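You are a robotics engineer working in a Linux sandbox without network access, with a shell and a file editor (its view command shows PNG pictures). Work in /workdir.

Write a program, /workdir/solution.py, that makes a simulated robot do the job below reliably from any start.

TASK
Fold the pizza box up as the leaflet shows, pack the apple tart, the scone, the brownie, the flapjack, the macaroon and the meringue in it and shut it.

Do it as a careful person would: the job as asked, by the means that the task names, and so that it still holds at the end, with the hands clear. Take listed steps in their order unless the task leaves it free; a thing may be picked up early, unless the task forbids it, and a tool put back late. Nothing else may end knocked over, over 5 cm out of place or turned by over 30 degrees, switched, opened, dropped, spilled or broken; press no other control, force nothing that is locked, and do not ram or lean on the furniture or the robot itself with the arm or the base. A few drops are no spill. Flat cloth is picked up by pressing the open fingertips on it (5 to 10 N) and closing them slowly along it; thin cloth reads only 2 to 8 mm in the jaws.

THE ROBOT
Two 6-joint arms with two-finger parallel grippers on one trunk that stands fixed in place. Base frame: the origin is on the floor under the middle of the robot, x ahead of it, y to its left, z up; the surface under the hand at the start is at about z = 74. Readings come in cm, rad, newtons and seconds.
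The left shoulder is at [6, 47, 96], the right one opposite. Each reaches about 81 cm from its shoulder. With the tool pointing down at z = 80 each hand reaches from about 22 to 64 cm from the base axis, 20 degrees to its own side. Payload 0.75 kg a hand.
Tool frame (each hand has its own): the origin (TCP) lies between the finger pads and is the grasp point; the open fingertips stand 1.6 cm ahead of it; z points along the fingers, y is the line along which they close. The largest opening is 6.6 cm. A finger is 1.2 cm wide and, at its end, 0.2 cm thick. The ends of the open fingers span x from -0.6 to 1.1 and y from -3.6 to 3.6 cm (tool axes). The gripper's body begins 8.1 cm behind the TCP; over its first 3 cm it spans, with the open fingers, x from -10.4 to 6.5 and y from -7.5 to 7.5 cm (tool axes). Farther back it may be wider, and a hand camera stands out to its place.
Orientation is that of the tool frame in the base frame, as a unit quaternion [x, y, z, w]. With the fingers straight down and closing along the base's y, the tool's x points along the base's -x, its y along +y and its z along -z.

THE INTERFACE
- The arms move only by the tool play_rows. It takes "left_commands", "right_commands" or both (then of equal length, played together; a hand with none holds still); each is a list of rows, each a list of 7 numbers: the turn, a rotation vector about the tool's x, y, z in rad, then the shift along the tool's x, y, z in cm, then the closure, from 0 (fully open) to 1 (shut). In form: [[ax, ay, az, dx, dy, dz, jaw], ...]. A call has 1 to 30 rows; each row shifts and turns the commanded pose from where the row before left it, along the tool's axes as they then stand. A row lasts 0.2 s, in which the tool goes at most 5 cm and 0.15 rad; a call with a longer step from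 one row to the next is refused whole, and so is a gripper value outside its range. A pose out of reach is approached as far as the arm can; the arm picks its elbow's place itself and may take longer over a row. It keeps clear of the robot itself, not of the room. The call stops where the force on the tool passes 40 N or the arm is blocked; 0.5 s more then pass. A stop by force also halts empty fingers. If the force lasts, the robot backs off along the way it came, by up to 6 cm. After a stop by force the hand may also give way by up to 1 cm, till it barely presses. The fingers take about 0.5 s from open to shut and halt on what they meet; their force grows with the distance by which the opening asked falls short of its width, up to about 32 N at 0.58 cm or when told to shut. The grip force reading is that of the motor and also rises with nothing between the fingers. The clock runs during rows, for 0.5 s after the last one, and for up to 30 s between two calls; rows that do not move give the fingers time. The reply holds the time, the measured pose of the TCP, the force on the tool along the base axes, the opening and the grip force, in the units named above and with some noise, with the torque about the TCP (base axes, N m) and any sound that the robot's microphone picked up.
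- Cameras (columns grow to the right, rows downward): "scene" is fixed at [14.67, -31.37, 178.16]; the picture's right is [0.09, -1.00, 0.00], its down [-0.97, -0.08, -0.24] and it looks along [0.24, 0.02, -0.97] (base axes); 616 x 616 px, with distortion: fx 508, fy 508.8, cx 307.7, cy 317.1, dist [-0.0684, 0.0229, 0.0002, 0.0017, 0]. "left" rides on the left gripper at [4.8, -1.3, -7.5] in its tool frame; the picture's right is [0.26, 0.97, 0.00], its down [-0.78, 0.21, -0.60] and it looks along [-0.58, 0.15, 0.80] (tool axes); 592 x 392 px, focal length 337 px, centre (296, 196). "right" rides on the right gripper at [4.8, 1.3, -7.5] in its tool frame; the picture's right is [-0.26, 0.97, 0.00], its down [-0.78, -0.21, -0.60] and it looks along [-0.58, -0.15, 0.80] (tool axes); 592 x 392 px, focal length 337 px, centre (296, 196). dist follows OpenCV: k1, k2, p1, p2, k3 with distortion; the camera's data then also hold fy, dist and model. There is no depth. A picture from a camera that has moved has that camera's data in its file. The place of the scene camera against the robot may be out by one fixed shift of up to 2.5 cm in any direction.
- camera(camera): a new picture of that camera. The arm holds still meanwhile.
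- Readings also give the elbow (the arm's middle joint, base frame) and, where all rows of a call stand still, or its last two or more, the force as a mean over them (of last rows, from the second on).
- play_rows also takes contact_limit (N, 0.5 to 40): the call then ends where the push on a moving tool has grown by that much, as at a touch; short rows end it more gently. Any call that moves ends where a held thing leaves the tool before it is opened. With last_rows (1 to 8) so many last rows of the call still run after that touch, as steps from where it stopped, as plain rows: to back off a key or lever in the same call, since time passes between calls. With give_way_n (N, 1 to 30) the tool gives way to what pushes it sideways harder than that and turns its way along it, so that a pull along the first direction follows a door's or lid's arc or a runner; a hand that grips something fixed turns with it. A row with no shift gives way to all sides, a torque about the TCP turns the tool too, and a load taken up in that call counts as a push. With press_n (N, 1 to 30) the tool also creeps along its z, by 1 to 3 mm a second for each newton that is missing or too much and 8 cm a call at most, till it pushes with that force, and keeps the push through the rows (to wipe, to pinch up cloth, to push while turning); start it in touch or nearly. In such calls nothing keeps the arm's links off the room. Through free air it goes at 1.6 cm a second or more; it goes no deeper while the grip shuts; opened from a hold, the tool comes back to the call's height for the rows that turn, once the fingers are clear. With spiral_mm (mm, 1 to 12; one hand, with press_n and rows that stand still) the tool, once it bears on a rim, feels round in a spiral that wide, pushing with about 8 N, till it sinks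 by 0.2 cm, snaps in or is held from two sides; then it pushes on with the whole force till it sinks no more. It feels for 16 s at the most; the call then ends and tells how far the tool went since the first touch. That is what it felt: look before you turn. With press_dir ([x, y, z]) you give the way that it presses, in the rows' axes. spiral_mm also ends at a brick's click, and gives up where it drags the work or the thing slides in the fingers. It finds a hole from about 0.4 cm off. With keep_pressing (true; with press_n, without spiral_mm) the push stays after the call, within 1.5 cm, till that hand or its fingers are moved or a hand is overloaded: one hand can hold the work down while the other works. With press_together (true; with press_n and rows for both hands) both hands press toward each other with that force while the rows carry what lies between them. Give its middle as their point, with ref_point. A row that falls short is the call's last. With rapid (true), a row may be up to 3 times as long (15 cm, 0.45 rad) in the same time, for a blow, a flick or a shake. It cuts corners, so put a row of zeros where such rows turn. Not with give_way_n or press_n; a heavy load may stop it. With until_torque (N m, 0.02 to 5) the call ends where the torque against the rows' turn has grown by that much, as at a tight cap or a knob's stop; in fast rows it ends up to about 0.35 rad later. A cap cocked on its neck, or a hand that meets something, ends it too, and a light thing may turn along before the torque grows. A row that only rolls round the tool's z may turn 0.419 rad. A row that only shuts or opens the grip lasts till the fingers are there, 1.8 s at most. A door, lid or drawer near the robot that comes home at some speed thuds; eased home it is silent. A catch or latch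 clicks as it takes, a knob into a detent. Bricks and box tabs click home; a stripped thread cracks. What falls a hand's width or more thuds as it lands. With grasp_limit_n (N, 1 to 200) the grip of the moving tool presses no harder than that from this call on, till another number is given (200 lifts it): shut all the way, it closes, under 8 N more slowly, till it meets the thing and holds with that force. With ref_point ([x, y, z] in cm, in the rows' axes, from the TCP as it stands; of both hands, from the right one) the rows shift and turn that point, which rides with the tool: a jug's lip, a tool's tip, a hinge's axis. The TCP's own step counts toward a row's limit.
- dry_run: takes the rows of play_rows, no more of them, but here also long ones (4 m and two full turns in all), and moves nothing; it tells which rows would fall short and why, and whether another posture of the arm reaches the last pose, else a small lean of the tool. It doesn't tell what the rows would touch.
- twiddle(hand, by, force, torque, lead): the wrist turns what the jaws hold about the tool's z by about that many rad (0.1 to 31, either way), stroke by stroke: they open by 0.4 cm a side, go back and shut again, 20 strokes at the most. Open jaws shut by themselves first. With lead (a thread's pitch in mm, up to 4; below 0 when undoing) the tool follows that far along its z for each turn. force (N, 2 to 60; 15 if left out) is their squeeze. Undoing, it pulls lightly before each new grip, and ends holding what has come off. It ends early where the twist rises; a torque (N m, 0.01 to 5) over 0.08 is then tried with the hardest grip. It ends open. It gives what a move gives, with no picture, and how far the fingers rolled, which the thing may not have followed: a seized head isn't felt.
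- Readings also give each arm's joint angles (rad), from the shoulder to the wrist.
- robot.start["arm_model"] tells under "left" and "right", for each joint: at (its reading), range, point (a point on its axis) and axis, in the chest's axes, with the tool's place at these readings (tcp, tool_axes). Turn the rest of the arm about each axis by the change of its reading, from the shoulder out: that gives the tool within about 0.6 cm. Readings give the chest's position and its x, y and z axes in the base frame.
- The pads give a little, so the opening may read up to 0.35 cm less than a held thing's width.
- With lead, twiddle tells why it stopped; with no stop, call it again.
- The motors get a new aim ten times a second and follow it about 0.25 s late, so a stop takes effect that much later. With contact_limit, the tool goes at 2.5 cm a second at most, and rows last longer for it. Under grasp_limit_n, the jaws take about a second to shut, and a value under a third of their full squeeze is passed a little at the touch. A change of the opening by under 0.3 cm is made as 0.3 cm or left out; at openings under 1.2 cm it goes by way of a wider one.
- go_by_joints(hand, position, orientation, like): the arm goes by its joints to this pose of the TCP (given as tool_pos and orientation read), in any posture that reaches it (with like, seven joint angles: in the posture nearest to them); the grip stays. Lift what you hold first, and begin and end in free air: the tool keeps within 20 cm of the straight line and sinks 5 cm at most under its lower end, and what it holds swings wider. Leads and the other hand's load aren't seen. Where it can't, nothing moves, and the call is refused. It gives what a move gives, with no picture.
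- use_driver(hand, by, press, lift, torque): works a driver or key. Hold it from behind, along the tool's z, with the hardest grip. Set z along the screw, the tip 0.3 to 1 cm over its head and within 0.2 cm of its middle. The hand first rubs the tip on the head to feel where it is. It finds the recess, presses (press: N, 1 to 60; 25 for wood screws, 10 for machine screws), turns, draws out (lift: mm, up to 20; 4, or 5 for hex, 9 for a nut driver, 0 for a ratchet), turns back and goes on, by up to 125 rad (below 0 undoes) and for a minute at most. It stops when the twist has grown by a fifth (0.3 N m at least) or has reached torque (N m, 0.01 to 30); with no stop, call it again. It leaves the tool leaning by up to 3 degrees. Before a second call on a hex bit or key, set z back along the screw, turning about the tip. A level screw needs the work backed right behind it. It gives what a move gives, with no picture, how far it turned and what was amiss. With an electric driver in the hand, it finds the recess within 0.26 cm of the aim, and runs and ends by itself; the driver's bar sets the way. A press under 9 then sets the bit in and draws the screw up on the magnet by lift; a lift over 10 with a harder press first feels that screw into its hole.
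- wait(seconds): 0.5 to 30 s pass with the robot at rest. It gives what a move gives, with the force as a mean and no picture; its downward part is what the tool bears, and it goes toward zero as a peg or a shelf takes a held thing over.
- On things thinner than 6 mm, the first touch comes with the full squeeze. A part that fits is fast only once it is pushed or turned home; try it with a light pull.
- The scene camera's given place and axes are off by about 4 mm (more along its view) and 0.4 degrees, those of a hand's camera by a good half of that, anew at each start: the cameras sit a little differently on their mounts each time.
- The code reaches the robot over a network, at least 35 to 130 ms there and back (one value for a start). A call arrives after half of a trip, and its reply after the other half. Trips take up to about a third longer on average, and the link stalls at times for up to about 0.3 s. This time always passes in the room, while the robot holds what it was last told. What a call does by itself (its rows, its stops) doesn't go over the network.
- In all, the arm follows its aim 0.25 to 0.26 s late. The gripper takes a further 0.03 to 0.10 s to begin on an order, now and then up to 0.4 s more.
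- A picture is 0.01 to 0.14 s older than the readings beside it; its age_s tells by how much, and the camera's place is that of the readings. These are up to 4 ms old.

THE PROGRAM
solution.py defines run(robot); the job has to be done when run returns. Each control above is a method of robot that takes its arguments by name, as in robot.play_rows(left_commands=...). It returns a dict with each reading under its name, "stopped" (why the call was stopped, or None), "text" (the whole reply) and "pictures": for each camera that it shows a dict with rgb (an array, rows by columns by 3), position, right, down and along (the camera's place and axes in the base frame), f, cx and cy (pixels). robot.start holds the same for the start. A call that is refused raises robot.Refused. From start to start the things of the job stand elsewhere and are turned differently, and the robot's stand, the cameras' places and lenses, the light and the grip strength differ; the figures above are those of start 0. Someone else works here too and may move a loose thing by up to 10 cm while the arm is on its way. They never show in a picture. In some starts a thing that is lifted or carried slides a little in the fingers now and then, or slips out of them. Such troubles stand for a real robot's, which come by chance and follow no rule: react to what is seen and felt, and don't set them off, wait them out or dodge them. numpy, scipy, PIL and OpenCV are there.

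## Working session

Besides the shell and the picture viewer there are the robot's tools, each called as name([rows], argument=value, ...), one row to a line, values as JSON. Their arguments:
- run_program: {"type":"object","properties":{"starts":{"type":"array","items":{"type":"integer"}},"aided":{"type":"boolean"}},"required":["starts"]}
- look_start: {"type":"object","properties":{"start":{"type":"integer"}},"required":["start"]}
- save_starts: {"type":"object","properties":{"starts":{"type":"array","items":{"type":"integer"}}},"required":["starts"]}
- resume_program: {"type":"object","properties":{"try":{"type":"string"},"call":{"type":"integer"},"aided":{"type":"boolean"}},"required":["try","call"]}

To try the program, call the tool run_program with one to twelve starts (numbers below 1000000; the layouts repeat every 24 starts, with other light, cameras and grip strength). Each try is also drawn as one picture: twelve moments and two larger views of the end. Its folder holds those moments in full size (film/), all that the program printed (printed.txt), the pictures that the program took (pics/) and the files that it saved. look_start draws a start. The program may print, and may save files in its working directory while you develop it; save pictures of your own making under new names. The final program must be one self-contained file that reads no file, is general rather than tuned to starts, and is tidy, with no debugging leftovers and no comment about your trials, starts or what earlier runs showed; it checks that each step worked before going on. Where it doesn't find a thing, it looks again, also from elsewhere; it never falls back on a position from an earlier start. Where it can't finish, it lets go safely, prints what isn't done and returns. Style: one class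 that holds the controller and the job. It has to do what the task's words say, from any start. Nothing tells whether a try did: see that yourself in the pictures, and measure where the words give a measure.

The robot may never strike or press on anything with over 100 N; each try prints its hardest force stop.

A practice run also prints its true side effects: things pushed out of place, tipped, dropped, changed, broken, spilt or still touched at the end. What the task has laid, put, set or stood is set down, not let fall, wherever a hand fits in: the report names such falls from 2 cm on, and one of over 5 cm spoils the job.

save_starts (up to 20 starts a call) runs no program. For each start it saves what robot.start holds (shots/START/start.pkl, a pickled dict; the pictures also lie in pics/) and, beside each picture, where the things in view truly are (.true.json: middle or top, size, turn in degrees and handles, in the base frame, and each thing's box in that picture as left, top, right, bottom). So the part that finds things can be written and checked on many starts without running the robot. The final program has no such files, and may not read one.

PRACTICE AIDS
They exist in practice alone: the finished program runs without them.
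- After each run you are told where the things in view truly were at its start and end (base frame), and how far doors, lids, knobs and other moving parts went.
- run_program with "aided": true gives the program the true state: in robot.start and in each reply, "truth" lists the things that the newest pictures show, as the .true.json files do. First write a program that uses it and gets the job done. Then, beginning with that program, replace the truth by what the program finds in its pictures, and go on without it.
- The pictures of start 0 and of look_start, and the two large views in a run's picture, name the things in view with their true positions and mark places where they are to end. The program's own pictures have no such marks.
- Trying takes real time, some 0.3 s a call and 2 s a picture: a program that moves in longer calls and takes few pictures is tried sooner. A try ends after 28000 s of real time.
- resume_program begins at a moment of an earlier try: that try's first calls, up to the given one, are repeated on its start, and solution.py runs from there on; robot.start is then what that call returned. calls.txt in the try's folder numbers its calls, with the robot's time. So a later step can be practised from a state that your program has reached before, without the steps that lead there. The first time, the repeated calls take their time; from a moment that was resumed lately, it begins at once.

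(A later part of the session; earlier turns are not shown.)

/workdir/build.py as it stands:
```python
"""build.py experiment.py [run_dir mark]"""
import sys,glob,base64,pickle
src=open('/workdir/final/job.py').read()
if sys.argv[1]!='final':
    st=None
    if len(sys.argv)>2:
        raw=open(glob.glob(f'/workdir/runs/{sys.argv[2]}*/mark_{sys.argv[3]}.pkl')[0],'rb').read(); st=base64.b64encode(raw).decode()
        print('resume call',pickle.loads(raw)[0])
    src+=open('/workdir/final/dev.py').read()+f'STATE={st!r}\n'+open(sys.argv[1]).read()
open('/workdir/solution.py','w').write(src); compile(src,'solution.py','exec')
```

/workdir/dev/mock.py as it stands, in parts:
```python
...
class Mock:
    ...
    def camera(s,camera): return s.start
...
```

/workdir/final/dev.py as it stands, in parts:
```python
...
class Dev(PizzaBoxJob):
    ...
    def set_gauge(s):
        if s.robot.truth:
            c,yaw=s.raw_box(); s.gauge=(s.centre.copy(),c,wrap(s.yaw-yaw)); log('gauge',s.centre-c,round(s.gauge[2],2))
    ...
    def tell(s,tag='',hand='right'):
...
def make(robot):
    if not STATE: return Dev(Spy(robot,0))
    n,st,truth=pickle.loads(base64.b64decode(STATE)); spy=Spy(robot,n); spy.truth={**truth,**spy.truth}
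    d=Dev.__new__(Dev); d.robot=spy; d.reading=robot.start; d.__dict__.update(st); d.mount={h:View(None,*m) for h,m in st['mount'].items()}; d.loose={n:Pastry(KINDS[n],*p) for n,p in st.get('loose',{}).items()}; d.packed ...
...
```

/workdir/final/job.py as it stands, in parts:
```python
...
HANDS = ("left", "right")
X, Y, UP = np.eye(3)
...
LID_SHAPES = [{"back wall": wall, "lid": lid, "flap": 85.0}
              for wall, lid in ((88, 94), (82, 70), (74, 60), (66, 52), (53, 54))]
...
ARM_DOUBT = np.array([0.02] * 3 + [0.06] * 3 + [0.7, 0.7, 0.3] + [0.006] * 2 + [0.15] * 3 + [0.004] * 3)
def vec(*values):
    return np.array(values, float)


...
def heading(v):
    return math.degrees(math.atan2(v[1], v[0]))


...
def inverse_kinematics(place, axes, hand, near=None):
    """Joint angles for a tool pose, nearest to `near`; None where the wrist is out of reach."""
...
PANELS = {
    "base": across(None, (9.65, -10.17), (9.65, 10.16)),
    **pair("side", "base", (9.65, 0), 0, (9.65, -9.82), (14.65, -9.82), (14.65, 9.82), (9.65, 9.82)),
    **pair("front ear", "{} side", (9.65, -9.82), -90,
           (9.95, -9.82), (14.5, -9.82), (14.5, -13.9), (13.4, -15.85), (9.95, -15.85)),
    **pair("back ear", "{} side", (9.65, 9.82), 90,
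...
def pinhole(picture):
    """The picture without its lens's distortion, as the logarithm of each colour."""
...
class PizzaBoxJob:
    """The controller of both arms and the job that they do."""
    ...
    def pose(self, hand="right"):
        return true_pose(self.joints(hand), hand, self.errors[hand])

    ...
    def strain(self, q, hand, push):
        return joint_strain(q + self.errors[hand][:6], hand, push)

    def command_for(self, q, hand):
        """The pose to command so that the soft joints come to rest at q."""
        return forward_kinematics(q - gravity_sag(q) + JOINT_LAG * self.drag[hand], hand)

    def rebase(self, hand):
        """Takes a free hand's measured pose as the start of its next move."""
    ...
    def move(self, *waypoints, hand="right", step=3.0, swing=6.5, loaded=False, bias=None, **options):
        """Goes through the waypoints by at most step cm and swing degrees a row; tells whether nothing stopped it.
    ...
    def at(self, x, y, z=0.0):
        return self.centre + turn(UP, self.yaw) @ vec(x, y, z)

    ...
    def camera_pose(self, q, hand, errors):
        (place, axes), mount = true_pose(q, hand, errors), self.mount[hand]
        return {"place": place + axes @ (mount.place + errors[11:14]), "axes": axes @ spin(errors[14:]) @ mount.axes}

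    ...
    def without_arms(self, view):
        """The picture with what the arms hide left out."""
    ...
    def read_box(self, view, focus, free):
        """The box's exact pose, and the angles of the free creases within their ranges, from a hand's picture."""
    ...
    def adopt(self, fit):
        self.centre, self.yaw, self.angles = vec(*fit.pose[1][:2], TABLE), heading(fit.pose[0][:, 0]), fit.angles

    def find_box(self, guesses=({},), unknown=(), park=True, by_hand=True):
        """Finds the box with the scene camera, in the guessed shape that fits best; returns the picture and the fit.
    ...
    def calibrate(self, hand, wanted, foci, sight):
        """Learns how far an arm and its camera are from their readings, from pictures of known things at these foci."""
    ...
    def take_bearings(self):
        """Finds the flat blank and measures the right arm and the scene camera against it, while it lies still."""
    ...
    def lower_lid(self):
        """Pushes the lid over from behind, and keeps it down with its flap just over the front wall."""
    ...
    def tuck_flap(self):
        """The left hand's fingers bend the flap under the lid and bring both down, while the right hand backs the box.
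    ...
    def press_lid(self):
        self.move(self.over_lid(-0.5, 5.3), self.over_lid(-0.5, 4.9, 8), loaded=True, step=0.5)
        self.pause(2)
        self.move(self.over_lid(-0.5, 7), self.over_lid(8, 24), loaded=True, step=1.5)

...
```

```bash
cd /workdir && cat > tmp/rep117.py <<'E'
import sys,pickle,json,glob,os
exec(open('final/job.py').read())
np.set_printoptions(precision=2,suppress=True,linewidth=200)
D='runs/102_start117/pics/'
def load(n):
    f=glob.glob(D+f'{n:03d}_*.png')[0]; p=json.load(open(f[:-3]+'json')); p['rgb']=cv2.imread(f)[...,::-1]; return f.split('_')[-1][:-4],p
class R: start=pickle.load(open('shots/117/start.pkl','rb'))
class J(PizzaBoxJob):
    q={}; queue=[]
    def joints(s,hand='right'): return s.q[hand] if hand in s.q else super().joints(hand)
    def view(s,camera):
        cam,p=load(s.queue.pop(0)); assert cam==camera,(cam,camera); v=pinhole(p)
        if cam=='scene': return s.without_arms(v._replace(**s.scene_pose))
        ax=v.axes@s.mount[cam].axes.T; s.q[cam]=inverse_kinematics(v.place-ax@s.mount[cam].place,ax,cam)
        return v._replace(**s.camera_pose(s.q[cam],cam,s.errors[cam]))
    def view_of(s,focus,axes,hand,height): return s.view(hand)
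    def park(s,hand,choice=0): s.q[hand]=inverse_kinematics(*s.parking[hand][choice],hand)
    def show(s,t): print(t,s.centre[:2],round(s.yaw%360,1),{k:round(s.angles[k]) for k in('back wall','lid','flap')})
j=J(R); j.queue=[4,7,11,15,18,22,25,29,33,36]; j.take_bearings(); j.show('bearings'); print(j.errors['right']/ARM_DOUBT,j.queue)
j.angles.update({k:90.0 for k in PANELS}); j.angles.update({'back wall':0.,'lid':0.,'flap':68.,'right wing':92.,'left wing':92.})
j.centre,j.yaw=vec(40,-9,74),190
j.queue=[1253]; j.find_box(); j.show('scene 1253')
j.queue=[1256]; f=j.read_box(j.view('right'),j.at(0,8),{}); j.adopt(f); j.show(f'1256 q{f.quality:.2f}')
j.queue=[1260,1263,1266,1269,1272,1275]
_s=j.sight_box
def sb(v,h,c): f=_s(v,h,c); print('  left q',round(f.quality,2),len(f.points)); return f
try: j.calibrate('left',5,((0,0),),sb)
except IndexError: pass
print('left',j.errors['left']/ARM_DOUBT,j.queue)
j.angles['back wall']=30.
j.queue=[1293]; f=j.read_box(j.view('right'),j.at(0,22),{"back wall":(3,54),"flap":(45,96)}); j.adopt(f); j.show(f'1293 q{f.quality:.2f}')
for n in (1326,1329):
    j.queue=[n]; j.angles.update(LID_SHAPES[0]); f=j.read_box(j.view('right'),j.at(0,-3),{"lid":(40,94),"back wall":(52,88)}); print(n,round(f.quality,2),f.pose[1][:2],round(heading(f.pose[0][:,0])%360,1),{k:round(f.angles[k]) for k in('back wall','lid')})
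for n,m in ((1344,1347),(1377,1380),(1515,1518)):
    j.queue=[n]; v,f=j.find_box(guesses=LID_SHAPES); j.show(f'scene {n} q{f.quality:.2f}'); c=j.centre,j.yaw,dict(j.angles)
    j.queue=[m]; v=j.view('right'); j.angles.update(LID_SHAPES[0]); f=j.read_box(v,j.at(0,-3),{"lid":(40,94),"back wall":(52,88)}); j.adopt(f); j.show(f'  {m} q{f.quality:.2f}')
    f=j.read_box(v,j.at(0,-3),{"flap":(-27,90),"lid":(40,94),"back wall":(52,88)}); j.adopt(f); j.show(f'  {m} with flap q{f.quality:.2f}')
    if n==1344:
        st={k:v for k,v in j.__dict__.items() if k not in('robot','reading','queue','q')}; st['mount']={h:tuple(m[1:]) for h,m in j.mount.items()}; pickle.dump(st,open('tmp/st117.pkl','wb'))
E
python3 tmp/rep117.py; sed -n '/^PANELS/,/^}/p' solution.py; sed -n '/def finger_aim/,/def pivot/p' solution.py | head -60
```

```text
bearings [ 52.68 -32.7 ] 185.3 {'back wall': 0, 'lid': 0, 'flap': 0}
[-0.   -0.1  -0.84  1.25 -0.66  0.6  -0.   -0.   -2.15  0.45  0.72 -2.41  1.35  0.77  1.09 -2.25 -0.21] []
scene 1253 [40.19 -9.44] 189.1 {'back wall': 0, 'lid': 0, 'flap': 68}
1256 q0.79 [40.12 -9.36] 189.0 {'back wall': 0, 'lid': 0, 'flap': 68}
  left q 0.87 270
  left q 0.72 128
  left q 0.75 182
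  left q 0.33 82
  left q 0.8 246
  left q 0.89 178
left [-2.12 -0.32 -0.07  1.01  0.08  0.52 -1.25  1.13  1.11  0.93 -0.35 -0.59  1.25  0.27 -0.43  0.8  -0.17] []
1293 q0.87 [40.26 -9.08] 190.1 {'back wall': 30, 'lid': 0, 'flap': 75}
1326 0.16 [40.34 -8.88] 189.6 {'back wall': 92, 'lid': 45}
1329 0.19 [40.41 -8.85] 189.1 {'back wall': 89, 'lid': 48}
scene 1344 q0.75 [ 41.18 -12.09] 185.8 {'back wall': 82, 'lid': 70, 'flap': 85}
  1347 q0.74 [ 40.95 -12.03] 185.8 {'back wall': 84, 'lid': 63, 'flap': 85}
  1347 with flap q0.91 [ 40.95 -11.99] 185.8 {'back wall': 84, 'lid': 64, 'flap': -18}
scene 1377 q0.74 [ 41.18 -11.99] 186.0 {'back wall': 82, 'lid': 70, 'flap': 85}
  1380 q0.63 [ 40.96 -11.96] 185.9 {'back wall': 85, 'lid': 63, 'flap': 85}
  1380 with flap q0.88 [ 40.96 -11.92] 186.0 {'back wall': 84, 'lid': 64, 'flap': -20}
scene 1515 q0.73 [ 41.08 -11.  ] 185.5 {'back wall': 82, 'lid': 70, 'flap': 85}
  1518 q0.74 [ 40.85 -10.93] 185.2 {'back wall': 84, 'lid': 63, 'flap': 85}
  1518 with flap q0.89 [ 40.85 -10.89] 185.3 {'back wall': 84, 'lid': 64, 'flap': -20}
PANELS = {
    "base": across(None, (9.65, -10.17), (9.65, 10.16)),
    **pair("side", "base", (9.65, 0), 0, (9.65, -9.82), (14.65, -9.82), (14.65, 9.82), (9.65, 9.82)),
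    **pair("front ear", "{} side", (9.65, -9.82), -90,
           (9.95, -9.82), (14.5, -9.82), (14.5, -13.9), (13.4, -15.85), (9.95, -15.85)),
    **pair("back ear", "{} side", (9.65, 9.82), 90,
           (9.95, 9.82), (14.5, 9.82), (14.5, 13.65), (13.4, 15.6), (9.95, 15.6)),
    "front wall": across("base", (9.8, -10.17), (9.8, -15.17)),
    "wall top": across("front wall", (9.4, -15.17), (9.4, -15.84)),
    "inner wall": across("wall top", (9.35, -15.84), (9.2, -20.7)),
    **pair("tab", "inner wall", (5.3, -20.7), -90, (3.6, -20.7), (7.1, -20.7), (6.9, -21.0), (3.8, -21.0)),
    "back wall": across("base", (9.7, 10.16), (9.7, 15.23)),
    "lid": across("back wall", (9.24, 15.23), (9.24, 34.6)),
    **pair("wing", "lid", (9.24, 26.5), 0,
           (9.24, 15.7), (10.1, 16.0), (11.15, 16.8), (12.35, 18.3), (13.4, 20.35), (13.4, 32.2), (9.24, 33.8)),
    "flap": across("lid", (8.7, 34.6), (7.6, 38.68)),
}
    def finger_aim(self, tip, axes, finger, opening, push=0.0, closing=None):
        """The waypoint that puts one fingertip (or with 0 their middle) at tip."""
        return aim(tip - axes @ vec(0, finger * opening / 2, TIP), axes, opening if closing is None else closing, push)

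    def persist(self, *waypoints, hand="right", **options):
        """A loaded move that goes on where it is cut short only because the card has shifted in the jaws."""
        for _ in range(4):
            if self.move(*waypoints, hand=hand, loaded=True, **options):
                return True
            if "left the tool" not in (self.reading["stopped"] or ""):
                break
            place, axes = self.pose(hand)
            gaps = [np.linalg.norm(w[0] - place) + 5 * np.linalg.norm(rotvec(axes.T @ w[1])) for w in waypoints]
            waypoints = waypoints[int(np.argmin(gaps)):]
        return False

    def pivot(self, out, finger, push, roll=0.0, opening=None, closing=None, gain=0.7, rate=2.5, **options):
```

```bash
cd /workdir && python3 - <<'E'
s=open('tmp/rep117.py').read()
s=s.replace("for n in (1326,1329):","""st={k:v for k,v in j.__dict__.items() if k not in('robot','reading','queue','q')}; st['mount']={h:tuple(m[1:]) for h,m in j.mount.items()}
import os; os.makedirs('runs/900_rep',exist_ok=True); pickle.dump((1250,st,{}),open('runs/900_rep/mark_lifted.pkl','wb')); sys.exit()
for n in (1326,1329):""")
open('tmp/rep117b.py','w').write(s)
E
python3 tmp/rep117b.py | tail -1
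cat > tmp/x117.py <<'E'
_mv=Dev.move
def mv(s,*a,hand='right',**k):
    r=PizzaBoxJob.move(s,*a,hand=hand,**k); f=sys._getframe(1)
    while f.f_code.co_name in ('persist','pivot','grip','shift','settle','move','loosen','travel'): f=f.f_back
    if f.f_code.co_name in('lower_lid','tuck_flap','let_box_go','press_lid','refold_flap'):
        s.robot.camera(camera='scene')
        s.tell(f'{f.f_code.co_name}:{f.f_lineno} {hand[0]}',hand)
    return r
Dev.move=mv
def begin(robot):
    d=make(robot); d.goal,d.command={}, {}
    for h in HANDS: d.was[h]=d.joints(h); d.rebase(h)
    d.closure={'left':1.0,'right':0.0}; q=d.joints('left'); d.goal['left']=(*d.pose('left'),-5*UP); d.command['left']=d.command_for(q+d.strain(q,'left',-5*UP),'left')
    d.robot.camera(camera='scene'); d.set_gauge(); d.tell('begin','left'); return d
def run(robot):
    d=begin(robot); d.lower_lid(); d.tuck_flap(); d.press_lid(); d.robot.camera(camera='scene'); d.tell('end')
E
python3 build.py tmp/x117.py 900_rep lifted
```

```text
1293 q0.87 [40.26 -9.08] 190.1 {'back wall': 30, 'lid': 0, 'flap': 75}
resume call 1250
```

resume_program(try="102_start117", call=1250, aided=true)

```text
start 117: the program ran to its end; ended at 2094 s after 58 calls; force stops 3, the hardest at 54 N; side effects: none; picture: runs/104_start117/film.png
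truly, at the start (base frame, cm): pizza box middle [51.6, -34.2, 74.1], turned -176.0 degrees; apple tart middle [39.5, 8.8, 74.9], turned -104.0 degrees; pizza box inside top [51.6, -34.3, 74.3], turned -176.0 degrees; scone middle [37.5, -5.3, 75.2], turned -58.0 degrees; brownie middle [48.5, 5.8, 75.0], turned -65.0 degrees; flapjack middle [49.4, -6.0, 74.9], turned 5.0 degrees; macaroon middle [59.3, 2.0, 75.2], turned -88.0 degrees; meringue middle [56.2, -7.2, 75.2], turned -90.0 degrees; pizza box right front ear middle [38.6, -22.3, 74.1], turned to -0.0 degrees (shut 90.0, open 0.0); pizza box front wall middle [50.7, -21.5, 74.1], turned to -0.0 degrees (shut 90.0, open 0.0); pizza box wall top middle [50.5, -18.7, 74.1], turned to -0.0 degrees (shut 90.0, open 0.0); pizza box inner wall middle [50.3, -15.9, 74.1], turned to 0.0 degrees (shut 90.0, open 0.0); pizza box right side middle [39.4, -35.0, 74.1], turned to 0.0 degrees (shut 90.0, open 0.0); pizza box left front ear middle [62.8, -20.6, 74.1], turned to -0.0 degrees (shut 90.0, open 0.0); pizza box left side middle [63.7, -33.3, 74.1], turned to 0.0 degrees (shut 90.0, open 0.0); pizza box right back ear middle [40.4, -47.6, 74.1], turned to 0.0 degrees (shut 90.0, open 0.0)
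truly, at the end (base frame, cm): apple tart middle [34.0, -7.8, 75.2], turned -164.0 degrees; pizza box inside top [39.8, -10.9, 74.3], turned -171.0 degrees; scone middle [35.0, -15.7, 75.5], turned -92.0 degrees; brownie middle [39.2, -7.1, 75.3], turned -84.0 degrees; macaroon middle [45.1, -6.6, 75.5], turned -140.0 degrees; pizza box lid middle [39.9, -11.4, 78.8], turned to 94.3 degrees (shut 90.0, open 0.0); pizza box back wall middle [41.4, -20.8, 76.7], turned to 87.6 degrees (shut 90.0, open 0.0); pizza box right lid wing middle [30.8, -12.6, 76.8], turned to 91.1 degrees (shut 90.0, open 0.0); pizza box left side middle [49.2, -9.2, 76.7], turned to 91.4 degrees (shut 90.0, open 0.0); pizza box right side middle [30.2, -12.2, 76.7], turned to 89.8 degrees (shut 90.0, open 0.0); pizza box wall top middle [38.2, -1.0, 79.1], turned to 90.8 degrees (shut 90.0, open 0.0); pizza box lid flap middle [38.3, -1.8, 76.4], turned to 85.4 degrees (shut 90.0, open 0.0); pizza box inner wall middle [38.3, -1.3, 76.7], turned to 88.4 degrees (shut 90.0, open 0.0); pizza box front wall middle [38.2, -0.6, 76.7], turned to 89.4 degrees (shut 90.0, open 0.0); leaflet middle [75.9, -23.6, 87.3], turned -82.0 degrees
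truly, parts that move: pizza box right front ear turns from 90 (shut) to 0 (open) degrees: -0 at the start, -65.4 to 154.1 on the way, 89.6 at the end; pizza box front wall turns from 90 (shut) to 0 (open) degrees: -0 at the start, -4.8 to 91.7 on the way, 89.4 at the end; pizza box wall top turns from 90 (shut) to 0 (open) degrees: -0 at the start, -0.3 to 91 on the way, 90.8 at the end; pizza box inner wall turns from 90 (shut) to 0 (open) degrees: 0 at the start, 0 to 110.5 on the way, 88.4 at the end; pizza box right side turns from 90 (shut) to 0 (open) degrees: 0 at the start, 0 to 157.3 on the way, 89.8 at the end; pizza box left front ear turns from 90 (shut) to 0 (open) degrees: -0 at the start, -37.7 to 154.5 on the way, 89.6 at the end; pizza box left side turns from 90 (shut) to 0 (open) degrees: 0 at the start, 0 to 151.1 on the way, 91.4 at the end; pizza box right back ear turns from 90 (shut) to 0 (open) degrees: 0 at the start, -65.4 to 149 on the way, 89.4 at the end
```

```bash
cd /workdir && cp final/job_102.py solution.py; d=$(ls -d runs/103_*); sed -E 's/ (Rs|Ls|Fw|Wt|Iw|Rfe|Lfe|Rbe|Lbe)=-?[0-9]+//g; s/ M\[[^]]*\]//' $d/log.txt | cut -c1-200
```

```text
ls: cannot access 'runs/103_*': No such file or directory
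sed: can't read /log.txt: No such file or directory
```

```bash
cd /workdir; cmp solution.py final/job_102.py && cmp solution.py runs/102_start118/solution.py && echo "solution.py = file of the last run_program call"; grep -nE "open\(|pickle|truth|import |print\(" solution.py; grep -niE "start [0-9]|trial|debug|TODO|earlier run" solution.py; sed -E 's/ (Rs|Ls|Fw|Wt|Iw|Rfe|Lfe|Rbe|Lbe)=-?[0-9]+//g; s/ M\[[^]]*\]//' runs/104_start117/log.txt | cut -c1-170; for s in 98 99 100 101 102 103; do cat runs/099_start$s/printed.txt; echo; done
```

```text
solution.py = file of the last run_program call
6:import itertools
7:import math
8:from typing import NamedTuple
10:import cv2
11:import numpy as np
12:from scipy import optimize
13:from scipy.spatial.transform import Rotation
1663:                print(f"Not done: {', '.join([*steps][number:])}: {trouble}.")
1666:            print("The box is folded, packed and shut.")
1672:                print(f"The {hand} hand is not clear of the work: {trouble}.")
gauge [0.59 1.25 0.  ] 1.49
1251 begin: op 0.18/33 F[0 -2 8] [9.7 -4.5 3.2][9.6 -4.5 3.2] box 40.3,-9.1,190.1 Rw=91 Bw=31 Fl=73
-- lower_lid t=2028
1253 lower_lid:1581 r: op 0.00/24 F[0 0 2] [0.2 38.2 16.9][0.2 38.2 16.9] box 40.3,-9.1,190.1 Bw=31 Fl=73
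1255 lower_lid:1582 r: op 0.00/25 F[2 0 -1] [0.3 30.9 6.3][0.3 30.9 6.3] box 40.3,-9.0,190.5 Rw=91 Bw=32 Fl=73 Lw=94
1257 lower_lid:1584 r: op 0.00/25 F[-3 -2 0] [0.1 4.4 21. ][0.1 4.4 21. ] box 40.3,-9.1,190.1 Rw=91 Bw=90 Fl=73 Lid=20 Lw=94
1259 let_box_go:1549 l: op 0.18/33 F[-1 1 0] [9.7 -4.5 3.2][9.5 -4.5 3.2] box 40.3,-9.1,190.3 Rw=91 Bw=90 Fl=73 Lid=20 Lw=94
1261 let_box_go:1550 l: op 2.18/0 F[-1 1 0] [10.7 -4.5 3.2][8.6 -4.5 3.2] box 40.3,-9.1,190.2 Rw=91 Bw=90 Fl=73 Lid=20 Lw=94
1263 let_box_go:1551 l: op 2.18/0 F[2 -4 -3] [10.8 -14.7 14.1][8.6 -14.7 14.1] box 40.1,-8.7,190.0 Rw=91 Bw=90 Fl=73 Lid=18 Lw=94
1265 lower_lid:1587 r: op 0.00/24 F[-4 -5 0] [-0.1 -4. 13.9][-0.1 -4. 13.9] box 40.1,-8.7,189.9 Rw=91 Bw=90 Fl=73 Lid=58 Lw=94
1267 lower_lid:1588 r: op 0.00/24 F[5 3 -1] [0.1 1.5 10.3][0.1 1.5 10.3] box 40.1,-8.7,189.8 Rw=91 Bw=90 Fl=73 Lid=58 Lw=94
-- tuck_flap t=2051
1269 tuck_flap:1602 l: op 3.87/0 F[-4 4 -1] [-0.2 -12.8 18.8][-0.2 -16.6 18.1] box 40.1,-8.7,189.8 Rw=91 Bw=90 Fl=73 Lid=57 Lw=94
1271 tuck_flap:1603 l: op 3.87/0 F[-3 5 -1] [0.1 -7.4 17.1][0.1 -11.2 16.4] box 40.1,-8.7,189.8 Rw=91 Bw=90 Fl=73 Lid=57 Lw=94
1273 tuck_flap:1604 l: op 3.90/0 F[4 -5 0] [-0.2 -5.6 11.6][-0.2 -9.3 10.5] box 40.1,-8.7,189.9 Rw=91 Bw=88 Fl=76 Lid=71 Lw=94
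1275 tuck_flap:1605 r: op 0.00/25 F[-2 -2 1] [0.1 12.2 3.7][0.1 12.2 3.7] box 40.1,-8.7,190.0 Rw=91 Bw=88 Fl=76 Lid=71 Lw=94
1277 tuck_flap:1606 r: op 0.00/25 F[-2 -1 1] [-0.4 10.8 4.1][-0.4 10.8 4.1] box 40.1,-8.7,190.0 Rw=91 Bw=88 Fl=76 Lid=71 Lw=94
1279 tuck_flap:1606 r: op 0.00/25 F[4 0 -2] [-0.1 10.9 3.8][-0.1 10.9 3.8] box 40.1,-8.7,190.0 Rw=91 Bw=88 Fl=76 Lid=71 Lw=94
1281 tuck_flap:1606 r: op 0.00/25 F[-1 0 -2] [-0. 10.8 3.9][-0. 10.8 3.9] box 40.1,-8.7,190.0 Rw=91 Bw=88 Fl=76 Lid=71 Lw=94
1283 tuck_flap:1608 l: op 3.90/0 F[-5 7 0] [-0.3 -4.8 11.6][-0.2 -8.5 10.4] box 40.2,-8.9,189.7 Rw=91 Bw=85 Fl=89 Lid=74 Lw=94
1285 tuck_flap:1608 l: op 3.90/1 F[-2 8 1] [-0.3 -4.3 11.2][-0.2 -8. 10. ] box 40.3,-9.0,189.4 Rw=91 Bw=85 Fl=104 Lid=74 Lw=94
1287 tuck_flap:1608 l: op 3.92/1 F[-1 2 3] [-0.3 -4.1 10.8][-0.2 -7.8 9.5] box 40.4,-9.1,189.7 Rw=91 Bw=86 Fl=114 Lid=76 Lw=94
1289 tuck_flap:1608 l: op 3.92/2 F[4 -4 -1] [-0.3 -4.6 9.2][-0.2 -8.2 7.7] box 40.4,-9.2,189.7 Rw=91 Bw=86 Fl=113 Lid=80 Lw=94
1291 tuck_flap:1608 l: op 3.94/1 F[4 -4 0] [-0.3 -4.8 8.3][-0.2 -8.3 6.6] box 40.4,-9.2,189.7 Rw=91 Bw=87 Fl=113 Lid=83 Lw=94
1293 tuck_flap:1608 l: op 3.94/1 F[4 -4 -1] [-0.3 -5. 7.6][-0.2 -8.4 5.7] box 40.4,-9.2,189.7 Rw=91 Bw=87 Fl=112 Lid=86 Lw=94
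1295 tuck_flap:1608 l: op 3.90/1 F[3 -1 2] [-0.3 -5.1 6.9][-0.3 -8.4 4.9] box 40.4,-9.3,190.0 Rw=91 Bw=87 Fl=114 Lid=88 Lw=94
1297 tuck_flap:1609 r: op 0.00/25 F[-3 -2 1] [0.3 -1.2 9.8][0.3 -1.2 9.8] box 40.4,-9.5,189.8 Rw=91 Bw=87 Fl=111 Lid=88 Lw=94
1299 tuck_flap:1610 r: op 0.00/25 F[1 0 1] [0.3 -1.3 6.3][0.3 -1.3 6.3] box 40.4,-9.5,189.8 Rw=91 Bw=87 Fl=110 Lid=88 Lw=94
1301 tuck_flap:1611 l: op 3.87/0 F[2 -4 -2] [-0. -8.7 11.9][-0. -12. 9.8] box 40.4,-9.4,190.4 Rw=91 Bw=87 Fl=90 Lid=87 Lw=94
-- press_lid t=2086
1304 press_lid:1615 r: op 0.00/24 F[1 1 9] [0.7 -1.1 4.7][0.7 -1.1 4.7] box 40.3,-9.4,190.4 Rw=91 Bw=88 Fl=85 Lid=94 Lw=94
1307 press_lid:1617 r: op 0.00/25 F[0 0 -3] [0.2 7.4 24.1][0.2 7.4 24.1] box 40.3,-9.4,190.4 Rw=91 Bw=88 Fl=85 Lid=94 Lw=94
1308 end: op 0.00/25 F[0 0 -3] [0.2 7.4 24.1][0.2 7.4 24.1] box 40.3,-9.4,190.4 Rw=91 Bw=88 Fl=85 Lid=94 Lw=94
The box is folded, packed and shut.

The box is folded, packed and shut.

The box is folded, packed and shut.

The box is folded, packed and shut.

The box is folded, packed and shut.

The box is folded, packed and shut.
```

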